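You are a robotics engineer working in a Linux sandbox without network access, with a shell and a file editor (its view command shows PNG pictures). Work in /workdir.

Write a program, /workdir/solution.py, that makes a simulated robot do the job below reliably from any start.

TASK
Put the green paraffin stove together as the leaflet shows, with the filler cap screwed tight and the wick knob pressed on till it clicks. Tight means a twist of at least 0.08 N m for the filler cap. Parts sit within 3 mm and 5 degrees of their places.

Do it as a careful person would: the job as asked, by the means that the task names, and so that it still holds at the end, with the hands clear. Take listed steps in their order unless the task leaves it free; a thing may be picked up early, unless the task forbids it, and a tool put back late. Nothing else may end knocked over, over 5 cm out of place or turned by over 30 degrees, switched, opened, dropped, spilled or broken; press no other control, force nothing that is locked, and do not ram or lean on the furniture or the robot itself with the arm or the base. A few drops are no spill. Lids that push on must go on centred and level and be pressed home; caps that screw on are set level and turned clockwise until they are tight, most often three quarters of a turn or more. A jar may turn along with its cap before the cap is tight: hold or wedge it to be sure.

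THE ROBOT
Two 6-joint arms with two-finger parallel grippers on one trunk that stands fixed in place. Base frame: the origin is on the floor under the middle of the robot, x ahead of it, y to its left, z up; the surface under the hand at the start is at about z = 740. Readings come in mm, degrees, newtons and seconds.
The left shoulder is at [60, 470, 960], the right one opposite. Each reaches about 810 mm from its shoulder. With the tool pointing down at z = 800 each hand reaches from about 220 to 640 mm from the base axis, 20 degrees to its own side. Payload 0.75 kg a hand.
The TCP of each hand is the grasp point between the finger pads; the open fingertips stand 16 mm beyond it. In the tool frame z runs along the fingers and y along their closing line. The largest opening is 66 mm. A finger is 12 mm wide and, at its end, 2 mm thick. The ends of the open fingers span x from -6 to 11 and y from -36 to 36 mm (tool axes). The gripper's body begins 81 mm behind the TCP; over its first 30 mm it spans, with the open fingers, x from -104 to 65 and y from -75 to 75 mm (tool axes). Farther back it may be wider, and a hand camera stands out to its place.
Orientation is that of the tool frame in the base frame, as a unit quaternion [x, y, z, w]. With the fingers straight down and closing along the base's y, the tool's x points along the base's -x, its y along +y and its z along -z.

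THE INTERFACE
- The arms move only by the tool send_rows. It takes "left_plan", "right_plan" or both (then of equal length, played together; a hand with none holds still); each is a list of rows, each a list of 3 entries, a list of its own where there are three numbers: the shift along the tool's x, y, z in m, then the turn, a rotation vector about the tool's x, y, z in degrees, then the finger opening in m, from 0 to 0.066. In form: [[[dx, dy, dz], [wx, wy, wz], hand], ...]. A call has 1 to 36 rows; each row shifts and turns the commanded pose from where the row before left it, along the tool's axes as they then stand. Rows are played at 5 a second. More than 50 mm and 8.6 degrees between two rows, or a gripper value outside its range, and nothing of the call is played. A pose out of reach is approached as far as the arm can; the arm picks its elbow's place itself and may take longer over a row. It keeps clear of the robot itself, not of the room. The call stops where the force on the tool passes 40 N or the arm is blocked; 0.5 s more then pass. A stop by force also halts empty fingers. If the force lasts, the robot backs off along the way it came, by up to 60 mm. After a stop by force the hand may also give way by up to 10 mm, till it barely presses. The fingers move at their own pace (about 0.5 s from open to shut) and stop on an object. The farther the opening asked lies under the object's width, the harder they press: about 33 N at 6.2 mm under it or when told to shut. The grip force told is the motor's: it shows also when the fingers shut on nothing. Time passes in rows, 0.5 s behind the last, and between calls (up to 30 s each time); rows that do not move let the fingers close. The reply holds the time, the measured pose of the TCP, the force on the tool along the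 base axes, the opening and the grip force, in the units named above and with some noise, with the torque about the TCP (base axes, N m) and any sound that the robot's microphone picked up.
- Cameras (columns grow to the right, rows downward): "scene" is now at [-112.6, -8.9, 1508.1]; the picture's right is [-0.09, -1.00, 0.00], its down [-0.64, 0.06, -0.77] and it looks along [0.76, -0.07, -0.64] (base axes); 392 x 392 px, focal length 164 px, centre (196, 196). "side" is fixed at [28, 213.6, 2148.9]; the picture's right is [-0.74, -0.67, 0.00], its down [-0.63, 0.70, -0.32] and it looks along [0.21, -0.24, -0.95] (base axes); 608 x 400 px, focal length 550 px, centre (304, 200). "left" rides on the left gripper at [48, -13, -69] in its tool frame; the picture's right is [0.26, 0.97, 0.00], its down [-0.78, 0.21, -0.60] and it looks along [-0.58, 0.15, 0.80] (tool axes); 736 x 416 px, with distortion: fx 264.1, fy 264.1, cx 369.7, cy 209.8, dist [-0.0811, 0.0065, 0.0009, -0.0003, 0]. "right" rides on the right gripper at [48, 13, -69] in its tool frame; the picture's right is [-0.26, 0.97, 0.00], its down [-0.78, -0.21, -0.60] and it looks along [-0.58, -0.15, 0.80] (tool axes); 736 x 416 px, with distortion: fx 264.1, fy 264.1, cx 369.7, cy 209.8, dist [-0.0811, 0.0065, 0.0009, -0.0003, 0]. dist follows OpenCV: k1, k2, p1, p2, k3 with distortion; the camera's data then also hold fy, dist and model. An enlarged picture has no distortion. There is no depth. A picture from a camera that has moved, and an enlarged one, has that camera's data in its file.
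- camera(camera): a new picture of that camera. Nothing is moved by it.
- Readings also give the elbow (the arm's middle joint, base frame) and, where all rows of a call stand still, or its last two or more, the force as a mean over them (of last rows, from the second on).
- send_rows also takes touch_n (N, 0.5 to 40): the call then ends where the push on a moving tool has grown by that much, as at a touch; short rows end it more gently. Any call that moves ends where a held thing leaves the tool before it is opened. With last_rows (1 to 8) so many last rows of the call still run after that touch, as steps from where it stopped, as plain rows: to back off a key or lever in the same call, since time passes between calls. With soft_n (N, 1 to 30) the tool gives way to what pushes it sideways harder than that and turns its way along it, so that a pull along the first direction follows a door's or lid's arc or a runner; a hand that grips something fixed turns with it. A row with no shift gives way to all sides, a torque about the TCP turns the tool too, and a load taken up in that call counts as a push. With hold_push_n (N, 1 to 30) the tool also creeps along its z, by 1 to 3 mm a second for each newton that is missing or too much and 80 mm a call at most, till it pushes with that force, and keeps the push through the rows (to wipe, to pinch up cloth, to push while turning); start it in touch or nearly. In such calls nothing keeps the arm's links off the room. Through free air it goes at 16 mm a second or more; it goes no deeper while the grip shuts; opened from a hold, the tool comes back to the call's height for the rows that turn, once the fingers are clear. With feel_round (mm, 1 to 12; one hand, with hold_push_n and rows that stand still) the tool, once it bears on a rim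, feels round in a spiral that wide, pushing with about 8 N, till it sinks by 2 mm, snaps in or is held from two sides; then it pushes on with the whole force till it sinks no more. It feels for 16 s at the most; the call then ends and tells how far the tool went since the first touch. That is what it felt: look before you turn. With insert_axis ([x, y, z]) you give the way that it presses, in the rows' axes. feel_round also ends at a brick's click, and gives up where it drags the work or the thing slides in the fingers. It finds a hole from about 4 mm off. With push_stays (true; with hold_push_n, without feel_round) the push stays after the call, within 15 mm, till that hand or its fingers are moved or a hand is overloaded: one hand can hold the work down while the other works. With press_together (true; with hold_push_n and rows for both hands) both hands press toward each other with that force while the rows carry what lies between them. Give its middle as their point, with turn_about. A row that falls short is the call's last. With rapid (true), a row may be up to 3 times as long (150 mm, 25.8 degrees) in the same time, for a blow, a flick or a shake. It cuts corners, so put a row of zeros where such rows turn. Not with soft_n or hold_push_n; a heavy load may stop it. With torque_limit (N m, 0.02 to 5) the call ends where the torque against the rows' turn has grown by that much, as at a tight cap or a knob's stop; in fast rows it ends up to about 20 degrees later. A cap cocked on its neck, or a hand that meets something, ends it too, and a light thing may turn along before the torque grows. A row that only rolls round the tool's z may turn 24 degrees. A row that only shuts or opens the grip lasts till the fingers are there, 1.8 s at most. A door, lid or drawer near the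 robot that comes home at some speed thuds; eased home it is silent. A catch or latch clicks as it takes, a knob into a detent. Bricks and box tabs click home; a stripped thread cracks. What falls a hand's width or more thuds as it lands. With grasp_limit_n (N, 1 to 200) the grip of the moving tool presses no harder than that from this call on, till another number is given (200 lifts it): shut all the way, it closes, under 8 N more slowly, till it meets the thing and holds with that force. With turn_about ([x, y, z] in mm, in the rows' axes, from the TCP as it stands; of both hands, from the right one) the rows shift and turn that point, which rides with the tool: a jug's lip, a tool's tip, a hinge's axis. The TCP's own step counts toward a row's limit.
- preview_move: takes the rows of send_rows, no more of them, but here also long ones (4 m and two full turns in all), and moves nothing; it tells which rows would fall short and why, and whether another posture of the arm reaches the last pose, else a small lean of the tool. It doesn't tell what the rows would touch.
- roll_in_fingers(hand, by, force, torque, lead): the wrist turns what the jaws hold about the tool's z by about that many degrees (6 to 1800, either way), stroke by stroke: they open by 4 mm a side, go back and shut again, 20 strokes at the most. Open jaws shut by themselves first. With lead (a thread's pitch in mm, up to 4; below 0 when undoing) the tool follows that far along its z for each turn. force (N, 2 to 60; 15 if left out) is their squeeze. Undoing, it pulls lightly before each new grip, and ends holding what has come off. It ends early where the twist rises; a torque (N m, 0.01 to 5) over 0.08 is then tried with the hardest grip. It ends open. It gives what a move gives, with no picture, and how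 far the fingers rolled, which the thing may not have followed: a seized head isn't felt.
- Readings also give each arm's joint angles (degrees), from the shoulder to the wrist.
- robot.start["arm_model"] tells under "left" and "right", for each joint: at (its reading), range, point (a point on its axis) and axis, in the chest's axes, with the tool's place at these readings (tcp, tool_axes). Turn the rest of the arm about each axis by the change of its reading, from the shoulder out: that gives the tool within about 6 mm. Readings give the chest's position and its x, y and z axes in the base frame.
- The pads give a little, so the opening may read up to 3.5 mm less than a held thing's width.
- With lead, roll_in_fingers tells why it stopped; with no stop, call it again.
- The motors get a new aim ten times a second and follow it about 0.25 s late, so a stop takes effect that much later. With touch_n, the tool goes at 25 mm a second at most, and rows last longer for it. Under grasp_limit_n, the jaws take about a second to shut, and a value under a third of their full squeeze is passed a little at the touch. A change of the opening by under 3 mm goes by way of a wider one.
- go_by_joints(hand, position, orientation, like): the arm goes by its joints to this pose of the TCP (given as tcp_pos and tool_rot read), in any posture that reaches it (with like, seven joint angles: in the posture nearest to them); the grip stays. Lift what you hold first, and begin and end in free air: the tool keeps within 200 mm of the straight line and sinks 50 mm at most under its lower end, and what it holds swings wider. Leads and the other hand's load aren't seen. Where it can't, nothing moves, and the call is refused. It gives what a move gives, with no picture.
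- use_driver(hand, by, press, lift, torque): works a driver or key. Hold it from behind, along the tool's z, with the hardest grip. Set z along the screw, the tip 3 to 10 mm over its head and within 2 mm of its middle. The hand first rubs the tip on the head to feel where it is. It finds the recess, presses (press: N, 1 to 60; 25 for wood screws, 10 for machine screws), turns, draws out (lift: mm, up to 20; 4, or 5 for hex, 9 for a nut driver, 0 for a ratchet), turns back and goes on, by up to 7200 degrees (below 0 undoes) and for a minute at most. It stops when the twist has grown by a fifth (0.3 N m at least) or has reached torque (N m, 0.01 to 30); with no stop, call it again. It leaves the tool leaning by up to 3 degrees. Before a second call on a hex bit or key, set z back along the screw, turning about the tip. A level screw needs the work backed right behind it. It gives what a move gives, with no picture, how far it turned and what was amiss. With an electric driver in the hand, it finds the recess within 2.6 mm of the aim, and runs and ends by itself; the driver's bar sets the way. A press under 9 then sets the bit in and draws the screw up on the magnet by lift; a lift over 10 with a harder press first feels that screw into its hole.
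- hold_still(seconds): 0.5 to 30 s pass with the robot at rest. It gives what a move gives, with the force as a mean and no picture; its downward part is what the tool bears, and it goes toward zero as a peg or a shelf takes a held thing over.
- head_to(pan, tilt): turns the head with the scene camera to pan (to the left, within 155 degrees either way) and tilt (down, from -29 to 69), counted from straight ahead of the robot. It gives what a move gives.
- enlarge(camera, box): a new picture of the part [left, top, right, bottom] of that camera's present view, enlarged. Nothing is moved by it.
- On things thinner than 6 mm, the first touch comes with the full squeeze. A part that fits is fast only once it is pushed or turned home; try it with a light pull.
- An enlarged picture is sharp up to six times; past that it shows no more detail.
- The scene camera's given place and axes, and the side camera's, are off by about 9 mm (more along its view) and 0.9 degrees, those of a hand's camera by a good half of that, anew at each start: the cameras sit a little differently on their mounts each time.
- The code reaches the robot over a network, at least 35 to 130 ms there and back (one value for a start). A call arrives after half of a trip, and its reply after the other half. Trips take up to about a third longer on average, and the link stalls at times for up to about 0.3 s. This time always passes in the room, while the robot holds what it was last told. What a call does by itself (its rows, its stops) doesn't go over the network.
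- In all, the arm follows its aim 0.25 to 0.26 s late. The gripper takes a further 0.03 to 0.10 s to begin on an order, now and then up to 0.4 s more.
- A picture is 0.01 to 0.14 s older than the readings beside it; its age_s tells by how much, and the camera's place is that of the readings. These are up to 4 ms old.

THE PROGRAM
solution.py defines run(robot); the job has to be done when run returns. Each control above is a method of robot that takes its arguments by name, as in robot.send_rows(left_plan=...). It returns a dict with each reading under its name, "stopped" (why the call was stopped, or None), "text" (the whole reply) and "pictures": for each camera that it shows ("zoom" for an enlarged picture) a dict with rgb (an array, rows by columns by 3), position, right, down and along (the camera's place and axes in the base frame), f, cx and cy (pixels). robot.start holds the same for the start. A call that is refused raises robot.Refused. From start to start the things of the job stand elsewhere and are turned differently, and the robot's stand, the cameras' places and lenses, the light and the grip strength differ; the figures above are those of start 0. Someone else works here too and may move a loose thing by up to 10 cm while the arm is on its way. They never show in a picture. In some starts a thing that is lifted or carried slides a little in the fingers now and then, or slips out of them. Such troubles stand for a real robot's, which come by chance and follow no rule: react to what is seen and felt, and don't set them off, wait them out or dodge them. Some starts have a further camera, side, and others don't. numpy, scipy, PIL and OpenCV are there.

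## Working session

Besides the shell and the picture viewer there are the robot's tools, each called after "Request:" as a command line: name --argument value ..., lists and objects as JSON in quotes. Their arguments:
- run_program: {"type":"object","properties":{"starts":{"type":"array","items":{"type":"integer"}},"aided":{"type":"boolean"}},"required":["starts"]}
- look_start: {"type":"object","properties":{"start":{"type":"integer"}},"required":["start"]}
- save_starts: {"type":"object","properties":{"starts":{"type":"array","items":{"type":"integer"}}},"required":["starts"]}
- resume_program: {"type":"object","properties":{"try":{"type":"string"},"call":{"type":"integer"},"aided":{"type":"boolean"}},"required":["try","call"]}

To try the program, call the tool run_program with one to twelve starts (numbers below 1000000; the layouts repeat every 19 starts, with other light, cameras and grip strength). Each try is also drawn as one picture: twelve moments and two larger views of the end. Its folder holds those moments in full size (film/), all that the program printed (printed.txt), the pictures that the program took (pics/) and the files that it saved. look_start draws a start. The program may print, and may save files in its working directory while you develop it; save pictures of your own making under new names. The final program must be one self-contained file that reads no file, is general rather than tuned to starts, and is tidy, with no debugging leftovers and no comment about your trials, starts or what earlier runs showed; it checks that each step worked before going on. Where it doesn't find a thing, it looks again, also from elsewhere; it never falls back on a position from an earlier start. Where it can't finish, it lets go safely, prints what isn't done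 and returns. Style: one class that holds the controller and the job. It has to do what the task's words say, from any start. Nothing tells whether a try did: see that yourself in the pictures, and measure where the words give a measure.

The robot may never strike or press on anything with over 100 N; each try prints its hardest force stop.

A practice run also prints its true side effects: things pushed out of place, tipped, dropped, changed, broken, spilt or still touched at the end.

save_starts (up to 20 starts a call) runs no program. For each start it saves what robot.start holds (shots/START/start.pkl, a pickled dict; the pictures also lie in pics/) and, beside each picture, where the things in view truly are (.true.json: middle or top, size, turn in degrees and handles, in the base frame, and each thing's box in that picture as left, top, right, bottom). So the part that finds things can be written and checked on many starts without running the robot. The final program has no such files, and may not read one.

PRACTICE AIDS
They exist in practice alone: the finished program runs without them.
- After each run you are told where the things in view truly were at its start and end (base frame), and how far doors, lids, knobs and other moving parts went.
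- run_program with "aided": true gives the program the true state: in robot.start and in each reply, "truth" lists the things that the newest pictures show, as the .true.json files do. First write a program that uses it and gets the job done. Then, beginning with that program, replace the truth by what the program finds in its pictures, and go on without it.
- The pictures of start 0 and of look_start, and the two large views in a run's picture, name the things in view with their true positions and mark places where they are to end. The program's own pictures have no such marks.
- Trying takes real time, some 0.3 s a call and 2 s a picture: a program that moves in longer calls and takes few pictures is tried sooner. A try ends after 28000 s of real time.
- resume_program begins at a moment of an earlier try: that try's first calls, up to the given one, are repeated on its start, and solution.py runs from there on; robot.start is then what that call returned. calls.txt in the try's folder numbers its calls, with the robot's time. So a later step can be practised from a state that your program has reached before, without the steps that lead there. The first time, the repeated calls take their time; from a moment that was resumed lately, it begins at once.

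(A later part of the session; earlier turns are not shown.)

```bash
cd /workdir; cat src/60_find.py src/62_locate.py
```

```text
    # ------------------------------------------------------------ finding the parts

    def look_at(self, target, size, earlier=(), without=None):
        """Takes a free hand to where it sees the target, from a side unlike the earlier views'."""
        columns, choices = self.ground(), []
        for arm in (arm for arm in self.arms if arm.held is None):
            toward = np.degrees(np.arctan2(*(target - arm.shoulder)[1::-1]))
            for roll in (0, -35, 35, -70, 70, -110, 110):
                for lean in range(-30, 31, 10):
                    R = turn(2, toward + roll) @ turn(1, -lean) @ TOOL_DOWN
                    for distance in 110 + 1.6 * size + np.array([0, 35, 70, 120, 180]):
                        T, sight = self.aim(arm, target, R, distance)
                        q = self.solve(arm, T, 3)
                        if q is None:
                            continue
                        alike = sum(max(0, 1 - angle_between(sight, target - view.pose[:3, 3]) / 45)
                                    for view in earlier)
                        choices.append((abs(angle_between(sight, -UP) - 15) / 20 + distance / 120 + 5 * alike
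                                        + abs(roll) / 200 + 0.8 * (arm is not self.active), arm, T, q))
        for _, arm, T, q in sorted(choices, key=lambda choice: choice[0]):
            eye = (T @ arm.mount)[:3, 3]
            hidden = any(self.behind_tubes(apply(inverse(S), [target]), apply(inverse(S), eye), shape.tubes)[0]
                         for shape, S in self.things(without)) if without is not None else False
            if not hidden and self.clearance(arm, T, columns) > TRAVEL_ROOM:
                self.travel(arm, q)
                if arm.opening < FULL_OPENING:
                    self.set_fingers(arm, FULL_OPENING)
                return arm
        raise Trouble("no hand can get a look at a place")

    def view_field(self, target, earlier):
        """A picture of the ground around a target, from a side not yet used for it."""
        arm = self.look_at(target, 105, [view for view in earlier if np.allclose(view.target, target, atol=30)])
        view = self.snap(arm, target + block((-105, 105), (-105, 105), (-25, 55)))
        view.target = target
        return view

    def measure(self, part, view, guess, spread, reach=3.0):
        """Fits a part near a guessed pose, with this doubt along and about the base axes; a poor
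        fit is tried again a wall's thickness aside."""
        spread = np.sqrt(np.square(spread).reshape(2, 3) @ guess[:3, :3] ** 2).ravel()
        reaches = [r for r in (9, 6, 4, 3, 2, 1.3, 0.8, 0.5, 0.35) if r <= reach]
        shape, screens = part.kind.shape, self.things(part) + [(HOLDER, guess)] * part.in_holder
        fit = self.refine(shape, guess, [view], guess, spread, reaches, screens)
        for _ in range(2):
            if not 0.22 < fit.support < 0.68:
                break
            other = max((self.refine(shape, fit.pose @ pose(p=shift), [view], guess, spread, reaches[-4:], screens)
                         for shift in np.r_[1.9 * ring(5), [2.2 * UP, -2.2 * UP]]), key=lambda fit: fit.support)
            if other.support < fit.support + 0.02:
                break
            fit = other
        return fit

    def close_up(self, arm, part, margin=6):
        points = self.hull(part.kind)
        return self.snap(arm, apply(self.place_of(part), points + margin * unit(points - part.kind.shape.pivot)))

    def clear_view(self, view):
        """Mask of the pixels that the view's own fingers leave free."""
        if view.clear is None:
            u = np.dstack(np.meshgrid(*(np.arange(2, n, 4) for n in view.size)))
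            rays = np.dstack([(u - view.centre) / view.f, np.ones(u.shape[:2])])
            hidden = self.behind_fingers(view, apply(view.pose, 300 * rays.reshape(-1, 3)))
            hidden = cv2.dilate(hidden.reshape(u.shape[:2]).astype(np.float32), np.ones((3, 3)))
            view.clear = 1 - cv2.resize(hidden, tuple(int(n) for n in view.size))
        return view.clear

    def edge_field(self, view, height, corner, shape, step):
        """A picture's edges on a level plane, as complex numbers with twice their normals'
        angles, and the mask of what the picture shows of that plane."""
        image, covered, points = self.ortho(view, view.image, height, corner, shape, step)
        covered = covered * self.sample(self.clear_view(view), self.pixels(view, points))
        slope = cv2.Sobel(image, -1, 0, 1) + 1j * cv2.Sobel(image, -1, 1, 0)
        return (slope ** 2).sum(2) / ((np.abs(slope) ** 2).sum(2) + (30 * step) ** 2) * covered, covered

    @staticmethod
    def stencil(kind, heading, step):
        """Such a field for a part seen from above: its rim, or its outline if it lies along a
        heading.  Edges that run on past the ends of that outline count against it."""
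        radius, length = kind.rim
        half = int((radius if heading is None else np.hypot(radius, length + 5)) / step) + 3
        x, y = step * np.mgrid[-half:half + 1, -half:half + 1]
        near = lambda distance: np.exp(-np.square(distance / step))
        if heading is None:
            band = near(np.hypot(x, y) - radius) * np.exp(2j * np.arctan2(y, x))
        else:
            axis = np.exp(1j * np.radians(heading))
            along, across = np.abs(((x + 1j * y) / axis).real), np.abs(((x + 1j * y) / axis).imag)
            sides = near(across - radius) * (1.0 * (along < length / 2) - (np.abs(along - 0.75 * length - 5) < length / 4))
            band = (near(along - length / 2) * (across < radius) - sides) * axis ** 2
        return band / np.abs(band).sum()

    def candidates(self, part, views, height, headings=(None,)):
        """The free places on a level plane where a part's stencils match best: score, place, heading."""
        radius = part.kind.rim[0]
        step = 2.0 if len(headings) > 1 else 1.0 if radius < 20 else 1.5
        corner = apply(self.board, [20, 0, 0])[:2] - SEARCHED - radius
        shape = tuple((2 * (SEARCHED + radius) / step).astype(int))
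        stencils = [self.stencil(part.kind, heading, step) for heading in headings]
        blend = lambda a, b: cv2.filter2D(np.float32(a), -1, np.float32(b), borderType=cv2.BORDER_CONSTANT)
        total, weight = np.zeros((len(headings), *shape)), np.full((len(headings), *shape), 0.35)
        for view in views:
            field, covered = self.edge_field(view, height, corner, shape, step)
            x, y = np.meshgrid(*(corner[k] + step * np.arange(shape[k]) - view.pose[k, 3] for k in (0, 1)),
                               indexing="ij")
            steep = 1 / (1 + (x ** 2 + y ** 2) / (view.pose[2, 3] - height) ** 2) ** 2
            for k, stencil in enumerate(stencils):
                match = blend(field.real, stencil.real) + blend(field.imag, stencil.imag)
                total[k] += steep * cv2.dilate(match, np.ones((3, 3)))
                weight[k] += steep * blend(covered, np.abs(stencil))
        score = cv2.GaussianBlur((total / weight).max(0), (0, 0), 0.7)
        peaks = np.argwhere((score == cv2.dilate(score, np.ones((9, 9)))) & (score > 0.08))
        columns, found = self.columns(self.things(part)), []
        for i, j in sorted(peaks, key=lambda peak: -score[tuple(peak)]):
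            place = np.r_[corner + step * np.array([i, j]), height]
            foot = np.r_[radius * ring(12), [UP]] + np.r_[place[:2], self.tank[2, 3] - 10]
            if len(found) < 10 and self.room(foot, columns) > -4:
                found.append((score[i, j], place, headings[(total[:, i, j] / weight[:, i, j]).argmax()]))
        return found

    def confirm(self, part, views, T):
        """Fits a part near T in each view that shows it; the support is that of all of them."""
        fits = [self.measure(part, view, T, [2.5, 2.5, 0.6, 0.3, 0.3, 4], 3) for view in views]
        agreed = sum(fit.support * fit.count for fit in fits) / (sum(fit.count for fit in fits) + 10)
        return Record(pose=max(fits, key=lambda fit: fit.support ** 2 * fit.count).pose, support=agreed)

    def turn_of_holes(self, views, place):
        """The turn of the pot support at which its three holes show the wood beneath."""
        total = np.zeros(360)
        for view in views:
            u = self.pixels(view, place + SOCKET_CIRCLE * ring(360) + UP)
            warmth = self.sample(view.image, u[None])[0] @ [1, 0, -1]
            spot = warmth - np.maximum(np.roll(warmth, 7), np.roll(warmth, -7))
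            total += np.maximum(spot, 0) * self.inside(view, u)
        return (total + np.roll(total, 1) + np.roll(total, -1)).reshape(3, 120).sum(0).argmax()

    def locate(self, part, views):
        """Gives a part the pose at which the views show it standing, if they do."""
        top, best = UP * part.kind.rim[1], 0.87
        places = [(match, place - top) for match, place, _ in self.candidates(part, views, self.tank[2, 3] + top[2])]
        if part.goal is not None:
            places += [(0.35, apply(self.tank @ part.goal, UP * rise)) for rise in (-6, -3, 0, 3, part.kind.entry)]
        for match, place in places:
            if match + 0.8 > best:
                yaw = self.turn_of_holes(views, place) if part.kind is SUPPORT else 0
                fit = self.confirm(part, views, pose(turn(2, yaw), place))
                if fit.support > 0.44 and match + fit.support > best:
                    best, part.pose = match + fit.support, fit.pose

    def locate_fallen(self, part, views):
        """Gives a part the pose at which the views show it lying or leaning, if they do."""
        (radius, length), floor, guesses = part.kind.rim, self.tank[2, 3], []
        for level in (floor, floor - BOARD_THICKNESS) if part.kind not in (SPREADER, SUPPORT) else ():
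            for _, place, heading in self.candidates(part, views, level + radius, range(0, 180, 6))[:4]:
                guesses += [tipped(heading + end, 90, place, length / 2) for end in (0, 180)]
        for _, place, _ in self.candidates(part, views, floor + length - 4)[:5] if length < 20 else ():
            guesses += [tipped(heading, 25, place, length) for heading in range(0, 360, 60)]
        fits = [self.refine(part.kind.shape, T, views, T, [4, 4, 4, 10, 10, 1], (6, 5, 4, 3, 2, 1.5, 1),
                            self.things(part)) for T in guesses]
        fits = sorted(fits, key=lambda fit: -fit.support * fit.count / (fit.count + 60))[:4]
        best = max((self.confirm(part, views, fit.pose) for fit in fits), key=lambda fit: fit.support, default=None)
        if best is not None and best.support > 0.55:
            part.pose = best.pose

    def find_parts(self):
        """Looks for the missing parts: around their last places, then all over the board."""
        fields = [apply(self.board, field) for field in FIELDS]
        views = []
        for attempt in range(5):
            missing = sorted((part for part in self.parts if part.pose is None), key=lambda part: -part.kind.rim[0])
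            if not missing:
                return
            near = [part.last for part in missing if part.last is not None and attempt < 2]
            for target in near or (fields[::-1] if self.active is self.arms[0] else fields):
                views.append(self.view_field(target, views))
            for part in missing:
                self.locate(part, views)
                if part.kind is POST and part.pose is not None and part.last is None:
                    self.holders.append(part.pose)
        missing = [part.kind.name for part in self.parts if part.pose is None]
        if missing:
            raise Trouble("not to be found: " + ", ".join(missing))

    def lose(self, part):
        """Notes that a part isn't where it was thought to be."""
        part.last = np.r_[self.place_of(part)[:2, 3], self.tank[2, 3] + 25]
        part.pose = None
```

```bash
cd /workdir; cat src/70_handle.py src/80_job.py src/90_run.py
```

```text
    # -------------------------------------------------------------- picking up

    def opening_at(self, kind, T, columns):
        """The opening that leaves most room, to the part and to its neighbours, at this pose."""
        def room(gap):
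            return min(gap / 2, self.room(apply(T, self.finger_points(kind.width + gap)), columns))
        return kind.width + max(np.linspace(kind.gap, min(kind.gap, NARROW_GAP), 5), key=room)

    def resight(self, arm, part, spread, reach):
        """Measures a standing part afresh, from where the hand is."""
        fit = self.measure(part, self.close_up(arm, part, 6 + reach), part.pose, spread, reach)
        if fit.support < 0.4 or fit.count < 25:
            self.lose(part)
            raise Trouble("the %s is no longer where it was seen" % part.kind.name)
        part.pose = fit.pose

    def seize(self, part, way):
        """Comes down on a part, looking again on the way, and shuts the fingers on it."""
        arm, kind = way.arm, part.kind
        hold = self.grasp(way.hold, way.heading, way.lean)
        over = max(t.high for t in kind.shape.tubes) - way.hold[2] + 8
        columns = self.obstacles()
        start = self.reach(arm, part.pose @ hold @ pose(p=(0, 0, -20 * (way.lean > 5))))
        for rise in over + (15 if way.lean > 5 else 35) + np.arange(0, 100, 15):
            hover = self.raised(arm, start, rise)[-1]
            if self.clearance(arm, self.tool(arm, hover), columns) > 15:
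                break
        self.travel(arm, hover)
        self.resight(arm, part, [3, 3, 1.2, 0.6, 0.6, 3], 4)
        T = part.pose @ hold
        self.set_fingers(arm, self.opening_at(kind, T, self.obstacles(part)))
        self.glide(arm, lifted(T, over + 4), 20)
        self.settle(arm, lifted(T, over), within=1.5, heights=(-4, 6))
        self.glide(arm, lifted(T, 4), 7)
        self.resight(arm, part, [1.2, 1.2, 1, 0.4, 0.4, 1], 2)
        self.settle(arm, part.pose @ hold)
        arm.grip = inverse(self.tool(arm)) @ part.pose
        arm.grip[1, 3] -= apply(arm.grip, turn(2, way.heading) @ way.hold)[1]
        self.set_fingers(arm, 0, grasp_limit_n=200)
        arm.held, arm.match, part.in_holder, self.clicked = part, 0.9, False, False
        self.check_width(arm)

    def pick(self, part, way):
        self.seize(part, way)
        self.glide(way.arm, lifted(self.tool(way.arm), self.way_out(part, part.pose)), 9)
        self.check_grip(way.arm)

    def grips(self, arm):
        """Whether the fingers stand as far apart as the held part is wide."""
        return -5 < self.reply[arm.name + "_gripper_width"] - arm.held.kind.width < 3 \
            and self.reply[arm.name + "_gripper_width"] > 1.2

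    def check_width(self, arm):
        if not self.grips(arm):
            raise Trouble("the %s isn't in the fingers" % arm.held.kind.name)

    def measure_held(self, part, view, grip, expected):
        """Fits a held part; if it matches worse than expected, also as if it had slid."""
        spread, screens = [1, 1, 1.5, 2, 2, 1], self.things(part)
        first = self.measure(part, view, view.tool @ grip, spread, 3)
        if first.support > expected - 0.06:
            return first
        rough = [self.refine(part.kind.shape, T, [view], T, spread, (3, 2, 1.3, 0.8, 0.5), screens)
                 for T in view.tool @ SLIDES @ grip]
        others = [self.measure(part, view, fit.pose, spread, 1.3)
                  for fit in sorted(rough, key=lambda fit: -fit.support)[:3]]
        return max([first] + others, key=lambda fit: fit.support - 0.03 * (fit is not first)
                   - 0.01 * min(np.linalg.norm((fit.pose - first.pose)[:3, 3]), 11))

    def check_grip(self, arm):
        """Measures how the held part lies in the fingers."""
        self.check_width(arm)
        view = self.close_up(arm, arm.held, 12)
        fit = self.measure_held(arm.held, view, arm.grip, arm.match)
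        if fit.support < 0.35:
            raise Trouble("the %s isn't to be seen in the fingers" % arm.held.kind.name)
        arm.grip, arm.match = inverse(view.tool) @ fit.pose, max(fit.support, 0.6)

    # ------------------------------------------------------------ putting down

    def move_tank(self, T):
        """Notes a new pose of the tank, and of what is fitted to it."""
        for part in self.parts:
            if part.seated and part.pose is not None:
                part.pose = T @ inverse(self.tank) @ part.pose
        self.tank = T

    def see_tank(self, arm):
        """The tank's pose as this hand sees it from here, or as last seen if it is hidden."""
        view = self.snap(arm, apply(self.tank, np.r_[ring(12) * 108 + UP * 52, ring(12) * 85 + UP * 90]))
        screens = self.things(TANK_SHAPE)
        fit = self.refine(TANK_SHAPE, self.tank, [view], self.tank, [1.5, 1.5, 0.8, 0.2, 0.2, 1.2],
                          (4, 3, 2, 1.2, 0.7, 0.5), screens)
        if fit.count < 60:
            return self.tank
        if fit.support < 0.5:
            starts = [self.tank @ pose(turn(2, yaw)) for yaw in range(-24, 25, 6)]
            found = max((self.refine(TANK_SHAPE, T, [view], T, [8, 8, 0.8, 0.2, 0.2, 4],
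                                     (9, 6, 4, 3, 2, 1.2, 0.7, 0.5), screens) for T in starts),
                        key=lambda fit: fit.support)
            if found.support < 0.6:
                return self.tank
            self.move_tank(found.pose)
            return found.pose
        x, y, _, _, _, yaw = difference(self.tank, fit.pose)
        self.move_tank(self.tank @ pose(turn(2, yaw), (x / 2, y / 2, 0)))
        return fit.pose

    def carry(self, arm, place):
        """Brings the held part over a place; returns the turn about its axis that suits the arm."""
        part = arm.held
        rise, columns = self.way_out(part, place), self.obstacles(part)
        turns = [pose(turn(2, a)) for a in range(0, 360, 120 if part.kind is SUPPORT else 6)]
        costs = [self.strain(arm, part.kind, place @ spin @ inverse(arm.grip), rise, columns, 3) for spin in turns]
        if min(costs) == np.inf:
            raise Trouble("the %s can't be set down as it is held" % part.kind.name)
        if part.kind is CAP:
            costs = [cost + arm.side * self.reach(arm, place @ spin @ inverse(arm.grip))[5] / 10
                     if cost < np.inf else cost for cost, spin in zip(costs, turns)]
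        spin = turns[np.argmin(costs)]
        over = self.reach(arm, lifted(place @ spin @ inverse(arm.grip), rise))
        self.travel(arm, self.raised(arm, over, 10)[-1])
        self.check_grip(arm)
        return spin

    def sink(self, arm, T, push=2.5):
        """Lowers the tool to T and a little against it, or against what stops it before."""
        start, last = self.tool(arm), self.joints(arm)
        height = above = first = self.miss(arm, T, arm.grip[:3, 3])[1]
        while height > -push and above - height < push + 1:
            height = max(height - 4.5, -push)
            goal = self.reach(arm, lifted(start, height - first))
            self.turn_joints(arm, goal - last, 2)
            last, above = goal, self.miss(arm, T, arm.grip[:3, 3])[1]

    def bear_down(self, arm, force):
        """Adds so much to the held part's push straight down, by bending the soft joints."""
        J = self.jacobian(arm, self.joints(arm), arm.grip[:3, 3])
        self.turn_joints(arm, np.degrees(-force * J[2]) / 1000 / JOINT_STIFFNESS, 3)

    def enter(self, arm, T):
        """Eases the held part into the mouth of its guide; False if it stands on the rim."""
        foot, entry = arm.grip[:3, 3], arm.held.kind.entry
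        self.settle(arm, lifted(T, entry + 2.2), foot, 0.4, (-1.6, 1.2))
        above, descent, owed = self.miss(arm, T, foot)[1], 1.8, 0.0
        for _ in range(10):
            if above < entry - 2 or owed > 7:
                break
            self.step_to(arm, lifted(T, above - 1.8), foot, sparing=descent > 0.7)
            descent = above - self.miss(arm, T, foot)[1]
            above, owed = above - descent, max(owed + 1.8 - max(descent, 0), 0)
        return above < entry - 2

    def drive_home(self, arm, place):
        """Pushes the held part down its guide, the knob till it clicks; False if it sticks."""
        part, stalls = arm.held, 0
        self.sink(arm, place @ inverse(arm.grip))
        while not (part.kind is KNOB and self.clicked):
            self.check_grip(arm)
            height = self.place_of(part)[2, 3]
            down = height - place[2, 3] < 2.6
            if stalls == (4 if part.kind is KNOB else 2) or down and part.kind is not KNOB:
                return down
            self.bear_down(arm, 3.5)
            stalls += down or self.place_of(part)[2, 3] > height - 3
        return True

    def see_seat(self, arm, seat):
        """Where the held part is to go, by a new picture."""
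        place = self.see_tank(arm) @ seat
        if arm.held.kind is SPREADER:
            sleeve = next(part for part in self.parts if part.kind is NARROW)
            fit = self.measure(sleeve, self.close_up(arm, sleeve), sleeve.pose, [1.2, 1.2, 0.8, 0.3, 0.3, 1], 2)
            if fit.support > 0.4:
                place[:2, 3] = apply(fit.pose, UP * NARROW.rim[1])[:2]
        return place

    def insert(self, arm, seat):
        """Lowers the held part onto a seat of the tank, trying a little aside if it won't go in."""
        entry, arm.held.goal = arm.held.kind.entry, seat
        seat = seat @ self.carry(arm, self.tank @ seat)
        T = self.see_seat(arm, seat) @ inverse(arm.grip)
        if self.miss(arm, T)[1] > entry + 35:
            self.glide(arm, lifted(T, entry + 14), 14, arm.grip[:3, 3])
            self.check_grip(arm)
            T = self.see_seat(arm, seat) @ inverse(arm.grip)
        for shift in np.r_[np.zeros((2, 3)), 0.9 * ring(4), 1.8 * ring(4, 45)]:
            T = pose(p=shift) @ T
            self.glide(arm, lifted(T, entry + 8), 14, arm.grip[:3, 3])
            self.step_to(arm, lifted(T, entry + 4), arm.grip[:3, 3])
            if self.enter(arm, T) and self.drive_home(arm, T @ arm.grip):
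                return
            self.relax(arm)
            self.glide(arm, lifted(self.tool(arm), entry + 10 - self.miss(arm, T, arm.grip[:3, 3])[1]), 9)
            self.check_grip(arm)
            T = self.see_seat(arm, seat) @ inverse(arm.grip)
        raise Trouble("the %s won't go in" % arm.held.kind.name)

    def set_down(self, arm, spot):
        T = spot @ self.carry(arm, spot) @ inverse(arm.grip)
        self.glide(arm, lifted(T, 8), 14, arm.grip[:3, 3])
        self.step_to(arm, lifted(T, 3), arm.grip[:3, 3])
        self.sink(arm, T)
        self.let_go(arm)

    def relax(self, arm):
        """Takes the push off the joints, so that the hand stays put when it opens."""
        q = self.joints(arm)
        forward, width = self.lags(arm, q)
        arm.slack = np.full(6, 0.5)
        self.play(arm, [q - forward - width / 2], rest=0)

    def release(self, arm):
        part, T = arm.held, self.tool(arm)
        part.pose = T @ arm.grip
        self.relax(arm)
        self.set_fingers(arm, self.opening_at(part.kind, T, self.obstacles(part)))
        arm.held = None

    def let_go(self, arm):
        """Opens the fingers and lifts them off the part."""
        part, T = arm.held, self.tool(arm)
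        self.release(arm)
        top = part.pose[2, 3] + max(t.high for t in part.kind.shape.tubes)
        self.glide(arm, lifted(T, top + 10 - apply(T, PAD)[2]), 8)
        self.follow(arm, self.raised(arm, self.joints(arm), 30))
        self.set_fingers(arm, FULL_OPENING)

    # ---------------------------------------------------------- screwing the cap on

    def roll_room(self, arm, direction):
        """How far the hand can roll clockwise (1) or back (-1)."""
        return JOINT_HIGH[5] - 3 - direction * arm.side * self.joints(arm)[5]

    def roll(self, arm, angle, pace, **options):
        """Rolls the hand clockwise; returns the twist against that, in N m."""
        self.turn_joints(arm, np.r_[np.zeros(5), arm.side * angle], int(abs(angle) / pace) + 1, **options)
        return self.reply[arm.name + "_ft_torque"][2]

    def stroke(self, arm):
        """Turns the held cap as far as the wrist goes; True if it got tight on the way."""
        for _ in range(12):
            if self.roll_room(arm, 1) < 8:
                break
            try:
                resists = self.roll(arm, min(self.roll_room(arm, 1), 56), 8.1, torque_limit=0.1) > 0.09
            except Trouble:
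                resists = True
            if resists and self.grips(arm):
                twists = [self.roll(arm, 1, 0.6) for _ in range(5)]
                if np.mean(twists[1:]) > CAP_TWIST + ROLL_FRICTION:
                    return True
            if not self.grips(arm):
                break
        return False

    def regrip(self, arm):
        """Opens, rolls back, and takes the cap anew on the hand's own axis."""
        cap, axis = arm.held, UP * (PAD[2] + CAP.holds[0][2])
        self.release(arm)
        height = np.clip(cap.pose[2, 3] - self.tank[2, 3], CAP_HOME, CAP.seat)
        cap.pose = self.tank @ pose(p=(*NECK, height))
        self.roll(arm, -self.roll_room(arm, -1), 22)
        self.resight(arm, cap, [2.5, 2.5, 3, 0.5, 0.5, 1], 4)
        R = self.tool(arm)[:3, :3]
        R = swing(R[:, 2], -UP) @ R
        self.settle(arm, pose(R, cap.pose[:3, 3] - R @ axis), axis, 1.0, (-1, 1.5))
        arm.grip, arm.held = inverse(self.tool(arm)) @ cap.pose, cap

    def screw_on(self, arm):
        """Turns the held cap clockwise till it is tight and all the way down."""
        cap = arm.held
        for _ in range(8):
            askew = np.hypot(*arm.grip[:2, 3]) > 2 or angle_between(arm.grip[:3, 2], -UP) > 3
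            if askew or self.roll_room(arm, 1) < 60 or not self.grips(arm):
                self.regrip(arm)
            self.set_fingers(arm, 0, grasp_limit_n=CAP_GRIP)
            self.bear_down(arm, 3)
            if self.stroke(arm):
                self.check_grip(arm)
                if apply(inverse(self.tank), self.place_of(cap)[:3, 3])[2] < CAP_HOME + 2.2:
                    return
                self.roll(arm, -self.roll_room(arm, -1), 10)
        raise Trouble("the filler cap doesn't screw down")

    # --------------------------------------------------------------------- the job

    def fetch(self, kind, seat):
        """Takes a part of this kind in the hand that can seat it, by way of the board if need be."""
        for _ in range(4):
            plan = min((self.plan(part, self.tank @ seat) for part in self.parts
                        if part.kind is kind and not part.seated), key=lambda plan: plan.cost)
            if plan.way is None:
                break
            self.pick(plan.part, plan.way)
            if plan.spot is None:
                return
            self.set_down(plan.way.arm, plan.spot)
            plan.part.relays += 1
        raise Trouble("no arm can take the %s to its place" % kind.name)

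    def on_thread(self, part):
        """Whether this is the cap, on its neck and too low to be lifted off."""
        x, y, z = apply(inverse(self.tank), self.place_of(part)[:3, 3])
        return part.kind is CAP and np.hypot(x - NECK[0], y - NECK[1]) < 6 and 55 < z < CAP.seat - 1

    def inspect(self, arm, part, seat):
        """Checks in new pictures that a part which was let go sits in its place."""
        self.resight(arm, part, [3, 3, 3, 2, 2, 3], 4)
        place, middle = self.see_tank(arm) @ seat, UP * part.kind.rim[1] / 2
        if (np.linalg.norm(apply(part.pose, middle) - apply(place, middle)) > 2.7
                or angle_between(part.pose[:3, 2], place[:3, 2]) > 3.5):
            raise Trouble("the %s doesn't sit right" % part.kind.name)

    def fit(self, kind, seat):
        """One try at a step of the leaflet, from whatever state the last one left."""
        self.find_parts()
        cap = self.parts[0]
        if kind is CAP and self.on_thread(cap):
            ways = self.options(cap, cap.pose, 20).values()
            self.seize(cap, min(ways, key=lambda way: (way.lean, way.cost)))
        else:
            if self.active.held is None:
                self.fetch(kind, seat)
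            self.insert(self.active, seat)
        arm, part = self.active, self.active.held
        if kind is CAP:
            self.screw_on(arm)
        part.seated = kind in FASTENED
        self.let_go(arm)
        if kind not in FASTENED:
            self.inspect(arm, part, seat)
        part.seated = True

    def back_off(self, keep):
        """After a mishap: frees the hand upward; a part still in it is kept or stood on the board."""
        arm, part = self.active, self.active.held
        self.anchor(arm)
        if part is not None and not self.grips(arm):
            self.lose(part)
            arm.held = None
        elif part is not None and (part.seated or self.on_thread(part) or part.kind is KNOB and self.clicked):
            part.seated |= part.kind is KNOB
            self.release(arm)
        if arm.held is None:
            self.set_fingers(arm, max(arm.opening, self.reply[arm.name + "_gripper_width"] + 8))
        self.glide(arm, self.tool(arm, ([self.joints(arm)] + self.raised(arm, self.joints(arm), 40))[-1]), 10)
        if arm.held is not None and not keep:
            self.set_down(arm, self.free_spots(part)[0])

    def mount(self, step):
        """Does a step of the leaflet, recovering from mishaps; False if it can't be done."""
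        kind, at = STEPS[step]
        for attempt in range(6):
            try:
                self.fit(kind, pose(p=(*at, kind.seat)))
            except Trouble as trouble:
                print("%s: %s" % (kind.name, trouble))
                self.recover(keep=attempt % 2 == 0)
            if sum(part.seated for part in self.parts) > step:
                return True
        return False

    def recover(self, keep):
        for _ in range(3):
            try:
                return self.back_off(keep)
            except Trouble as trouble:
                print("backing off: %s" % trouble)

    def assemble(self):
        done = 0
        try:
            for arm in self.arms:
                self.anchor(arm)
                self.follow(arm, self.sweep(arm, [self.joints(arm), PARKED]))
            self.find_tank()
            self.calibrate()
            while done < len(STEPS) and self.mount(done):
                done += 1
            self.travel(self.active, PARKED)
        except (Trouble, self.robot.Refused) as trouble:
            print(trouble)
        if done < len(STEPS):
            print("Not fitted: " + ", ".join(kind.name for kind, _ in STEPS[done:]))
        else:
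            print("The stove is assembled.")


def run(robot):
    StoveAssembler(robot).assemble()
```

```bash
cd /workdir; cat dev/dev_tail.py dev/mk.sh dev/e7.py dev/mock.py dev/ld.py dev/st.py dev/lg.sh dev/chk_find.py dev/chk_fall.py dev/chk_slide.py; cat dev/res.py dev/pre.py
```

```text
# ---- development aids
import pickle, time, traceback, base64, os
np.set_printoptions(precision=2, suppress=True, linewidth=170)
KINDS=dict(CAP=CAP,KNOB=KNOB,NARROW=NARROW,WIDE=WIDE,SPREADER=SPREADER,SHIELD=SHIELD,POST=POST,SUPPORT=SUPPORT)
TRUE={'filler cap':CAP,'wick knob':KNOB,'narrow burner sleeve':NARROW,'wide burner sleeve':WIDE,'flame spreader':SPREADER,'heat shield':SHIELD,'stove post':POST,'pot support':SUPPORT}
class Counted:
    def __init__(s,robot,n=0): s.r=robot; s.calls=n; s.start=dict(robot.start); s.Refused=robot.Refused
    def __getattr__(s,k):
        def f(**a):
            r=getattr(s.r,k)(**a); s.calls+=1
            extra=[l for l in r['text'].split('\n') if l.strip() and not l.startswith(('left','right','time_s','chest','head pan','stops so far'))]
            if extra and k not in('enlarge','camera','head_to','go_by_joints') and hasattr(s,'logf'): print('[%d] SAID'%s.calls,k,[l[:130] for l in extra],file=s.logf,flush=True)
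            return r
        return f
class DevBase(StoveAssembler):
    def __init__(s, robot, state=None):
        s.views=[]; s.k=0; s.step=-1; s.inner=0; s.drawing=0; s.verbose=0; s.truth=robot.start.get('truth'); s.trace=[]; s.logf=open('log.txt','w'); print('wall',time.strftime('%X'),file=s.logf); s.t0=time.time(); s.marks={}
        robot=Counted(robot,CALL if state else 0); robot.logf=s.logf
        if state:
            robot.start=dict(robot.hold_still(seconds=0.5),arm_model=state['arm_model'],pictures=state['pictures'])
        super().__init__(robot)
        if state: s.restore(state)
    def log(s,*a):
        print('[%d %.0f]'%(s.robot.calls,s.reply['time_s']),*a,file=s.logf,flush=True)
    KEYS=('tank','board','model','rough_tank','holders','clicked')
    def state(s):
        st={k:v for k,v in s.__dict__.items() if k in s.KEYS}
        st['arms']=[{k:v for k,v in a.__dict__.items() if k not in('lens','held')} for a in s.arms]
        st['held']=[None if a.held is None else [p is a.held for p in s.parts].index(True) for a in s.arms]
        st['parts']=[{k:v for k,v in p.__dict__.items() if k!='kind'} for p in s.parts]
        st['active']=None if s.active is None else int(s.active is s.arms[1])
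        st['arm_model']=s.robot.start['arm_model']
        st['pictures']={k:dict(v,rgb=np.zeros(v['rgb'].shape[:2]+(0,),'u1')) for k,v in s.robot.start['pictures'].items()}
        return st
    def restore(s,st):
        for k in s.KEYS:
            if k in st: setattr(s,k,st[k])
        if s.board is None: s.board=s.tank
        for p,d in zip(s.parts,st['parts']): p.__dict__.update(d)
        for a,d,h in zip(s.arms,st['arms'],st['held']): a.__dict__.update(d); a.held=None if h is None else s.parts[h]
        s.active=None if st['active'] is None else s.arms[st['active']]
    def mark(s,name):
        while name in s.marks: name+='x'
        s.marks[name]=(s.robot.calls,pickle.loads(pickle.dumps(s.state()))); pickle.dump(s.marks,open('marks.pkl','wb')); s.log('MARK',name,'real %.0f'%(time.time()-s.t0))
    def snap(s, arm, points=None):
        v=super().snap(arm, points); v.n=s.robot.calls; v.raw=np.clip(v.image+.5,0,255).astype('u1'); s.views.append(dict(image=v.raw,f=v.f,centre=v.centre,pose=v.pose,tool=v.tool,q=v.q,arm=arm.name,opening=v.opening,n=v.n,tag=None,fits=[])); v.rec=s.views[-1]; return v
    def play(s,arm,commands,rest=1,**o):
        try: super().play(arm,commands,rest,**o)
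        finally:
            R=s.reply; s.trace.append(dict(n=s.robot.calls,t=R['time_s'],arm=arm.name,cmd=arm.command,q=s.joints(arm),tool=s.tool(arm),F=R[arm.name+'_force'],M=R[arm.name+'_ft_torque'],w=R[arm.name+'_gripper_width'],g=R[arm.name+'_grasp_force'],rows=len(commands)))
    def step_to(s,arm,T,point=PAD,*a,**k):
        super().step_to(arm,T,point,*a,**k); t=s.trace[-1]; t['goal']=T; t['point']=point; t['miss']=apply(s.tool(arm),point)-apply(T,point)
        if s.verbose: s.log('  step miss',t['miss'],'lag',t['q']-t['cmd'])
    def sink(s,arm,T,*a,**k):
        foot=arm.grip[:3,3]; m0=apply(s.tool(arm),foot)-apply(T,foot); super().sink(arm,T,*a,**k)
        s.log('SINK from',m0,'to',apply(s.tool(arm),foot)-apply(T,foot),'F',s.reply[arm.name+'_force'])
    def quiet(s,f,*a):
        s.inner+=1
        try: return f(*a)
        finally: s.inner-=1
    def measure(s,part,v,prior,spread,reach=3.0):
        fit=s.quiet(super().measure,part,v,prior,spread,reach); return s.draw(fit,part.kind.shape,v,prior,spread,reach,s.things(part))
    def measure_held(s,part,v,grip,expected):
        fit=s.quiet(super().measure_held,part,v,grip,expected); return s.draw(fit,part.kind.shape,v,v.tool@grip,'held',expected,s.things(part))
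    def refine(s,shape,T,v,prior,spread,reaches,screens=()):
        fit=super().refine(shape,T,v,prior,spread,reaches,screens)
        return s.draw(fit,shape,v,prior,spread,reaches,screens)
    def confirm(s,*a): return s.quiet(super().confirm,*a)
    def draw(s,fit,shape,v,prior,spread,reaches,screens):
        if s.drawing and not s.inner:
            name=next((k for k,x in KINDS.items() if x.shape is shape),'TANK' if shape is TANK_SHAPE else 'other')
            pv=pose(p=shape.pivot); d=difference(prior@pv,fit.pose@pv)
            s.log('held' if isinstance(spread,str) else 'fit',name,'pic',v.n,'sup %.2f/%d'%(fit.support,fit.count),'d',d.round(1),'tilt %.1f'%angle_between(fit.pose[:3,2],UP))
            v.rec['fits'].append(dict(name=name,prior=prior,pose=fit.pose,spread=spread,reaches=reaches,screens=[(next((k for k,x in KINDS.items() if x.shape is sh),'TANK'),S) for sh,S in screens]))
            im=v.raw.copy(); p,_=s.outline(shape,fit.pose,v,screens)
            for u in s.pixels(v,p,fit.pose): cv2.circle(im,tuple(int(x*16) for x in u),16,(255,0,255),-1,cv2.LINE_AA,4)
            cv2.putText(im,'%d %s %.2f'%(v.n,name,fit.support),(4,30),0,0.6,(255,255,0)); cv2.imwrite('o%04d_%s.jpg'%(v.n,name),im[...,::-1])
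        return fit
    def dump(s):
        keep=[dict(v,image=cv2.imencode('.png',v['image'])[1]) for v in s.views if v['tag'] or v['fits']]
        pickle.dump(dict(views=keep,tank=s.tank,board=s.board,model=getattr(s,'model',None),mounts={a.name:a.mount for a in s.arms},trace=s.trace,truth=s.truth),open('dump.pkl','wb'))
    def calibrate(s):
        super().calibrate(); s.log('cal',s.tank[:3,3],np.linalg.norm(s.misfits(s.model),axis=1).round(1)); s.log(s.model[4:].reshape(2,18).round(1)); s.mark('cal')
    def setup(s):
        for a in s.arms:
            s.anchor(a); s.follow(a,s.sweep(a,[s.joints(a),PARKED]))
        s.find_tank(); s.calibrate()
    def pick(s,part,way):
        s.log('PICK',part.kind.name,way.arm.name,way.hold,way.lean,way.heading,'at',part.pose[:3,3]); super().pick(part,way); a=way.arm
        s.log('picked width',s.reply[a.name+'_gripper_width'],s.reply[a.name+'_grasp_force'],'grip',a.grip[:3,3]); s.mark('held%d'%s.step)
    def set_down(s,arm,spot): s.log('RELAY',spot[:3,3]); super().set_down(arm,spot)
    def view_field(s,*a):
        v=super().view_field(*a); v.rec['tag']=('survey',); return v
    def locate(s,part,views):
        super().locate(part,views); s.log('LOCATE',part.kind.name,None if part.pose is None else part.pose[:3,3])
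    def find_parts(s):
        first='survey' not in s.marks and s.step<=0; super().find_parts()
        if first: s.mark('survey')
    def bear_down(s,arm,force):
        super().bear_down(arm,force); s.log('  bear',force,'foot',apply(inverse(s.tank)@s.tool(arm),arm.grip[:3,3]),'F',s.reply[arm.name+'_force'])
    def preset(s,st):
        for a in s.arms:
            s.anchor(a); s.follow(a,s.sweep(a,[s.joints(a),PARKED]))
        s.rough_tank,s.model=st['rough_tank'],st['model']; s.set_model(s.model); s.active=s.arms[1]
        for p,d in zip(s.parts,st['parts']): p.pose=d['pose']
        s.holders=[p.pose for p in s.parts if p.kind is POST and p.pose is not None]
    def enter(s,arm,T):
        r=super().enter(arm,T); s.log('ENTER',r,apply(s.tool(arm),arm.grip[:3,3])-apply(T,arm.grip[:3,3]),'tilt %.1f'%angle_between((s.tool(arm)@arm.grip)[:3,2],UP)); return r
    def drive_home(s,arm,place):
        r=super().drive_home(arm,place); s.log('HOME',r,'clicked',s.clicked,s.place_of(arm.held)[:3,3]-place[:3,3]); return r
    def roll(s,arm,angle,pace,**o):
        r=super().roll(arm,angle,pace,**o); s.log('  roll %.0f'%angle,'q6 %.1f'%s.joints(arm)[5],'Mz',r,'w',s.reply[arm.name+'_gripper_width'],'z %.1f'%apply(inverse(s.tank)@s.tool(arm),arm.grip[:3,3])[2]); return r
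    def stroke(s,arm):
        r=super().stroke(arm); s.log('STROKE',r); return r
    def inspect(s,arm,part,seat):
        try: super().inspect(arm,part,seat)
        finally:
            if part.pose is not None: s.log('INSPECT',part.kind.name,(inverse(s.tank@seat)@part.pose)[:3,3],'tilt %.1f'%angle_between(part.pose[:3,2],UP))
    def mount(s,step):
        s.step=step; s.mark('part%d'%step); r=super().mount(step); s.log('MOUNTED',step,r); return r
    def fit(s,kind,seat):
        try: super().fit(kind,seat)
        except Trouble as t: s.log('TROUBLE',t); raise
    def back_off(s,*a):
        try: super().back_off(*a)
        except Trouble as t: s.log('TROUBLE in back_off',t); raise
#!/bin/bash
cd /workdir; cat src/[0-8]*.py dev/dev_tail.py "$@" > solution.py; python3 -c "import ast;ast.parse(open('solution.py').read())"
def run(robot):
    key=np.array([v for a in('left','right') for v in robot.start['pictures'][a]['position']])
    n=next((n for n,p in PRESETS.items() if np.abs(key-p['key']).max()<0.5),None)
    s=DevBase(robot); s.log('preset',n)
    try:
        if n is None: s.setup()
        else: s.preset(PRESETS[n])
        s.drawing=1; s.verbose=1
        for step in range(10):
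            if not s.mount(step): print('FAILED',step); break
        s.travel(s.active,PARKED)
    except Exception: print(traceback.format_exc()[-700:]); s.log(traceback.format_exc())
    s.dump()
# kinematic dry run of the job on the 19 layouts: no physics, no pictures
import sys,pickle,json,glob,time,traceback
exec(open('/workdir/dev/ld.py').read())
class FakeRobot:
    Refused=ZeroDivisionError
    def __init__(s,start): s.start=start
class Mock(StoveAssembler):
    def __init__(s,n):
        st=pickle.load(open('/workdir/shots/%d/start.pkl'%n,'rb')); s.q={}; super().__init__(FakeRobot(st)); s.reply=dict(st,text='click'); s.t=0; s.calls=0; s.pics=0; s.notes=[]
        tr={}
        for f in glob.glob('/workdir/shots/%d/pics/*.true.json'%n):
            d=json.load(open(f))
            for t in (d if isinstance(d,list) else d['things']): tr[t['name'],tuple(t['centre'])]=t
        tk=next(t for t in tr.values() if t['name']=='stove tank'); s.tank=s.board=pose(p=[*tk['centre'][:2],752])
        for t in tr.values():
            if t['name'] in TRUE and TRUE[t['name']] is not POST:
                p=next(p for p in s.parts if p.kind is TRUE[t['name']]); p.pose=pose(turn(2,t['yaw']+(90 if p.kind is SUPPORT else 0)),[*t['centre'][:2],752])
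        for p,x in zip([p for p in s.parts if p.kind is POST],(-95,-40,15)): p.pose=s.tank@pose(p=(x,-315,0)); s.holders.append(p.pose)
        for p in s.parts:
            if p.pose is None: p.pose=s.free_spots(p)[-1]; s.notes.append('invented '+p.kind.name)
        for a in s.arms: s.q[a.name]=PARKED.copy(); a.command=PARKED.copy()
        s.active=s.arms[0]; s.turned=0
    def joints(s,arm): return s.q[arm.name] if arm.name in s.q else super().joints(arm)
    def lags(s,arm,q): return np.zeros(6),np.zeros(6)
    def play(s,arm,commands,rest=1,**o):
        P=[s.forward(arm,q) for q in [arm.command]+list(commands)]
        rows=sum(int(max(np.linalg.norm(d[:3])/48,np.linalg.norm(d[3:])/(8.4 if d[:5].any() else 23)))+1 for d in (difference(A,B).round(7) for A,B in zip(P,P[1:])))+rest
        s.t+=0.2*rows+0.6; s.calls+=1
        if len(commands): arm.command=commands[-1]; s.q[arm.name]=commands[-1].copy()
        s.reply.update({arm.name+'_gripper_width':max(arm.opening,s.width-1 if hasattr(s,'width') else 0),arm.name+'_ft_torque':[0,0,0.3*(s.turned>900)],arm.name+'_force':0,arm.name+'_grasp_force':0})
    def anchor(s,arm): pass
    def snap(s,arm,points=None): s.pics+=1; s.t+=0.3; return Record(tool=s.tool(arm),pose=s.tool(arm)@arm.mount,arm=arm)
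    def measure(s,part,view,guess,spread,reach=3): return Record(pose=guess,support=0.9,count=100)
    def refine(s,shape,T,*a,**k): return Record(pose=T,support=0.7,count=100)
    def sink(s,arm,T,push=0): return super().sink(arm,T,0.01)
    def bear_down(s,arm,f): s.t+=1.2; s.clicked=True
    GRIP=LIMIT=1
    def roll(s,arm,angle,rows,*a,**k):
        s.turned+=max(angle,0)
        if angle>0 and arm.held is not None: arm.grip=pose(p=(0,0,angle*6.2/900))@arm.grip
        return super().roll(arm,angle,rows,*a,**k)
    def pick(s,part,way):
        s.width=part.kind.width; s.notes.append('%s:%s%d/%.0f'%(part.kind.name.split()[-1][:4] if 'sleeve' not in part.kind.name else part.kind.name[:4],way.arm.name[0],way.lean,way.cost)); super().pick(part,way)
    def enter(s,arm,T):
        s.notes[-1]+='(e%.0f)'%s.reach(arm,lifted(T,arm.held.kind.entry+8))[2]; return super().enter(arm,T)
    def set_down(s,arm,spot): s.notes[-1]+='*'; super().set_down(arm,spot)
    def log(s,*a):
        if a[0] in('TROUBLE','FAILED'): s.notes.append('!!'+str(a[1]))
    def fit(s,*a):
        try: super().fit(*a)
        except Trouble as t: s.notes.append('!!'+str(t)); raise
if __name__=='__main__':
  import io,contextlib
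  for n in [int(a) for a in sys.argv[1:]] or range(19):
    t0=time.time(); s=Mock(n)
    with contextlib.redirect_stdout(io.StringIO()):
        for s.step in range(10):
            if not s.mount(s.step): s.notes.append('FAILED'); break
    print(n,s.tank[:2,3],'%.0fs %dcalls %dpics cpu%.0f'%(s.t,s.calls,s.pics,time.time()-t0),' '.join(s.notes),flush=True)
import pickle,sys,glob,numpy as np,cv2
sys.path.insert(0,'/workdir/dev')
from mont import mont
src=''.join(open(f).read() for f in sorted(glob.glob('/workdir/src/[0-8]*.py')))
exec(src)
np.set_printoptions(precision=2,suppress=True,linewidth=170)
S=StoveAssembler.__new__(StoveAssembler)
def load(run,name='dump.pkl'):
    d=pickle.load(open('/workdir/runs/%s/%s'%(run,name),'rb')); vs=[]
    for v in d['views']:
        im=(v['image'] if v['image'].ndim==3 else cv2.imdecode(v['image'],1)).astype('f4')
        r=Record(**v); r.image=im; r.green=(im[...,1]-im[...,0])/(im.sum(2)+40); r.size=np.array(im.shape[1::-1]); r.arm=Record(name=v['arm'],side=-1 if v['arm']=='left' else 1,mount=d['mounts'][v['arm']]); r.clear=None
        vs.append(r)
    return d,vs
def overlay(view,items,gain=1,rad=1):
    im=np.clip(view.image*gain,0,255).astype('u1').copy()
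    for shape,T,col in items:
        p,_=S.outline(shape,T,view)
        for u in S.pixels(view,p,T): cv2.circle(im,tuple(int(v*16) for v in u),int(16*rad),col,-1,cv2.LINE_AA,4)
    return im
KINDS=dict(CAP=CAP,KNOB=KNOB,NARROW=NARROW,WIDE=WIDE,SPREADER=SPREADER,SHIELD=SHIELD,POST=POST,SUPPORT=SUPPORT)
SHAPES=dict({k:v.shape for k,v in KINDS.items()},TANK=TANK_SHAPE)
TRUE={'filler cap':CAP,'wick knob':KNOB,'narrow burner sleeve':NARROW,'wide burner sleeve':WIDE,'flame spreader':SPREADER,'heat shield':SHIELD,'stove post':POST,'pot support':SUPPORT}
# loads a marked state into a robot-less assembler
exec(open('/workdir/dev/ld.py').read())
def at_mark(run,mark):
    n,st=pickle.load(open('/workdir/runs/%s/marks.pkl'%run,'rb'))[mark]
    s=StoveAssembler.__new__(StoveAssembler)
    for k in('tank','board','model','holders'): setattr(s,k,st[k])
    s.parts=[Record(kind=k,**d) for (k,_),d in zip(STEPS,st['parts'])]
    s.arms=[Record(held=None if h is None else s.parts[h],**d) for d,h in zip(st['arms'],st['held'])]
    s.joints=lambda arm: arm.command; s.active=s.arms[st['active']]
    return s
#!/bin/bash
# usage: lg.sh run [from] [to]
grep -v "step miss" /workdir/runs/$1/log.txt | grep -v "TEXT.*" | sed -n "/${2:-wall}/,/${3:-NEVER}/p" | cut -c1-170
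exec(open('dev/ld.py').read())
import time
def cand(self,*a):
    r=StoveAssembler.candidates(self,*a); self.c=r; self.f=[]; return r
def conf(self,*a):
    r=StoveAssembler.confirm(self,*a); self.f.append(r); return r
S.__class__=type('X',(StoveAssembler,),dict(candidates=cand,confirm=conf))
for run in sys.argv[1:]:
    d,vs=load(run); t0=time.time()
    sv=[v for v in vs if v.tag][:9]
    S.tank=S.board=d['tank']; S.arms=[]; S.holders=[]; S.parts=[Record(kind=k,pose=None,goal=None,in_holder=k is POST) for k in (SUPPORT,SHIELD,WIDE,SPREADER,NARROW,CAP,KNOB,POST,POST,POST)]
    tk=next(t for t in d['truth'] if t['name']=='stove tank'); off=S.tank[:3,3]-[*tk['centre'][:2],752]; o=[]
    for part in S.parts:
        k=part.kind; S.locate(part,sv)
        tr=[np.array(t['centre'][:2])+off[:2] for t in d['truth'] if TRUE.get(t['name']) is k] or [np.zeros(2)]
        r=[(m,f.support,min(np.linalg.norm(f.pose[:2,3]-x) for x in tr)) for (m,_),f in zip(S.c,S.f)]
        good=[x for x in r if x[2]<8]; bad=[x for x in r if x[2]>=8]
        o.append('%s %s|%s%s'%(k.name[:6],'%.2f+%.2f'%max(good,key=lambda x:x[0]+x[1])[:2] if good else '-','%.2f+%.2f'%max(bad,key=lambda x:x[0]+x[1])[:2] if bad else '-','' if part.pose is not None else ' MISSED'))
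    print(run,'%.0fs'%(time.time()-t0),'; '.join(o),flush=True)
exec(open('dev/ld.py').read())
import time
def conf(self,*a):
    r=StoveAssembler.confirm(self,*a); self.f.append(r); return r
S.__class__=type('X',(StoveAssembler,),dict(confirm=conf))
N=int(sys.argv[1])
for run in sys.argv[2:]:
    d,vs=load(run); sv=[v for v in vs if v.tag][:N]; tr=d['truth']; tr0=tr['start'] if isinstance(tr,dict) else tr; tr=tr['end'] if isinstance(tr,dict) else tr
    S.tank=S.board=d['tank']; S.arms=[]; S.holders=[]; S.parts=[Record(kind=k,pose=None,goal=None,in_holder=k is POST) for k in (SUPPORT,SHIELD,WIDE,SPREADER,NARROW,CAP,KNOB,POST,POST,POST)]
    off=S.tank[:3,3]-[*next(t for t in tr0 if t['name']=='stove tank')['centre'][:2],752]; S.f=[]
    for part in S.parts: S.locate(part,sv)
    def err(part,T):
        c=apply(T,UP*max(t.high for t in part.kind.shape.tubes)/2); t=min((t for t in tr if TRUE.get(t['name']) is part.kind),key=lambda t:np.linalg.norm(t['centre']+off-c))
        return np.linalg.norm(t['centre']+off-c),t
    for part in S.parts:
        if part.pose is not None:
            e,t=err(part,part.pose)
            if e>6 or t['tilt']>10: print(run,'WRONG standing',part.kind.name,e,t['tilt'])
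    for part in S.parts:
        if part.pose is None:
            S.f=[]; part.in_holder=False; t0=time.time(); S.locate_fallen(part,sv)
            print(run,part.kind.name,'%.0fs'%(time.time()-t0),'FOUND' if part.pose is not None else 'missed',' | '.join('%.2f e%.0f t%.0f/%d h%.0f'%(f.support,err(part,f.pose)[0],tilt(f.pose),err(part,f.pose)[1]['tilt'],np.degrees(np.arctan2(f.pose[1,2],f.pose[0,2]))) for f in S.f),flush=True)
exec(open('/workdir/dev/ld.py').read())
import time
rng=np.random.default_rng(1)
for run in sys.argv[1:]:
    d,vs=load(run)
    for v in vs:
        for f in v.fits:
            if list(f['spread'])!=[1,1,1.5,2,2,1]: continue
            part=Record(kind=KINDS[f['name']]); S.things=lambda p,f=f:[(SHAPES[k],T) for k,T in f['screens']]
            true=inverse(v.tool)@f['pose']; out=[]; t0=time.time()
            for k in range(7):
                sl=np.eye(4) if k==0 else pose(p=PAD)@pose(turn(1,rng.uniform(-11,11)),(rng.uniform(-4,4),0,rng.uniform(-4,9)))@pose(p=-PAD)
                grip=inverse(sl)@true
                fit=S.measure_held(part,v,grip,0.9)
                if k==0: f['pose']=fit.pose; moved=np.linalg.norm((inverse(v.tool)@fit.pose-true)[:3,3]); out.append('[%.1f]'%moved); true=inverse(v.tool)@fit.pose
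                out.append('%.1f/%.2f'%(np.linalg.norm(fit.pose[:3,3]-f['pose'][:3,3]),fit.support))
            print(run[4:],v.n,f['name'],*out,'%.1fs'%((time.time()-t0)/7),flush=True)
# usage: res.py run mark exp.py  -> builds solution.py with the state embedded, prints the call number
import sys,pickle,base64,subprocess,zlib
run,mark,exp=sys.argv[1:4]
n,st=pickle.load(open('/workdir/runs/%s/marks.pkl'%run,'rb'))[mark]; n-=run.startswith('010')
open('/workdir/tmp/state.py','w').write("import zlib\nSTATE=pickle.loads(zlib.decompress(base64.b64decode(%r)))\nMARK=%r; CALL=%d\n"%(base64.b64encode(zlib.compress(pickle.dumps(st))),mark,n))
subprocess.run(['/workdir/dev/mk.sh','tmp/state.py',exp]); print('call',n)
# collects calibrated states of earlier runs, keyed by the start's tcp readings, into tmp/presets.py
import pickle,glob,base64,zlib,re
out={}
for f in sorted(glob.glob('/workdir/runs/0[1-9]*/marks.pkl')):
    m=pickle.load(open(f,'rb')); n=int(re.search(r'start(\d+)',f)[1])
    st=(m.get('survey') or m.get('cal') or (0,None))[1]
    if st is None or 'model' not in st or len(st['model'])!=40: continue
    if n in out and 'survey' not in m: continue
    key=tuple(round(v,1) for a in('left','right') for v in st['pictures'][a]['position'])
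    out[n]=dict(key=key,rough_tank=st['rough_tank'],model=st['model'],parts=[dict(pose=p['pose']) for p in st['parts']]); print(n,f,key,sum(p['pose'] is not None for p in st['parts']))
open('/workdir/tmp/presets.py','w').write("import zlib\nPRESETS=pickle.loads(zlib.decompress(base64.b64decode(%r)))\n"%base64.b64encode(zlib.compress(pickle.dumps(out))))
```

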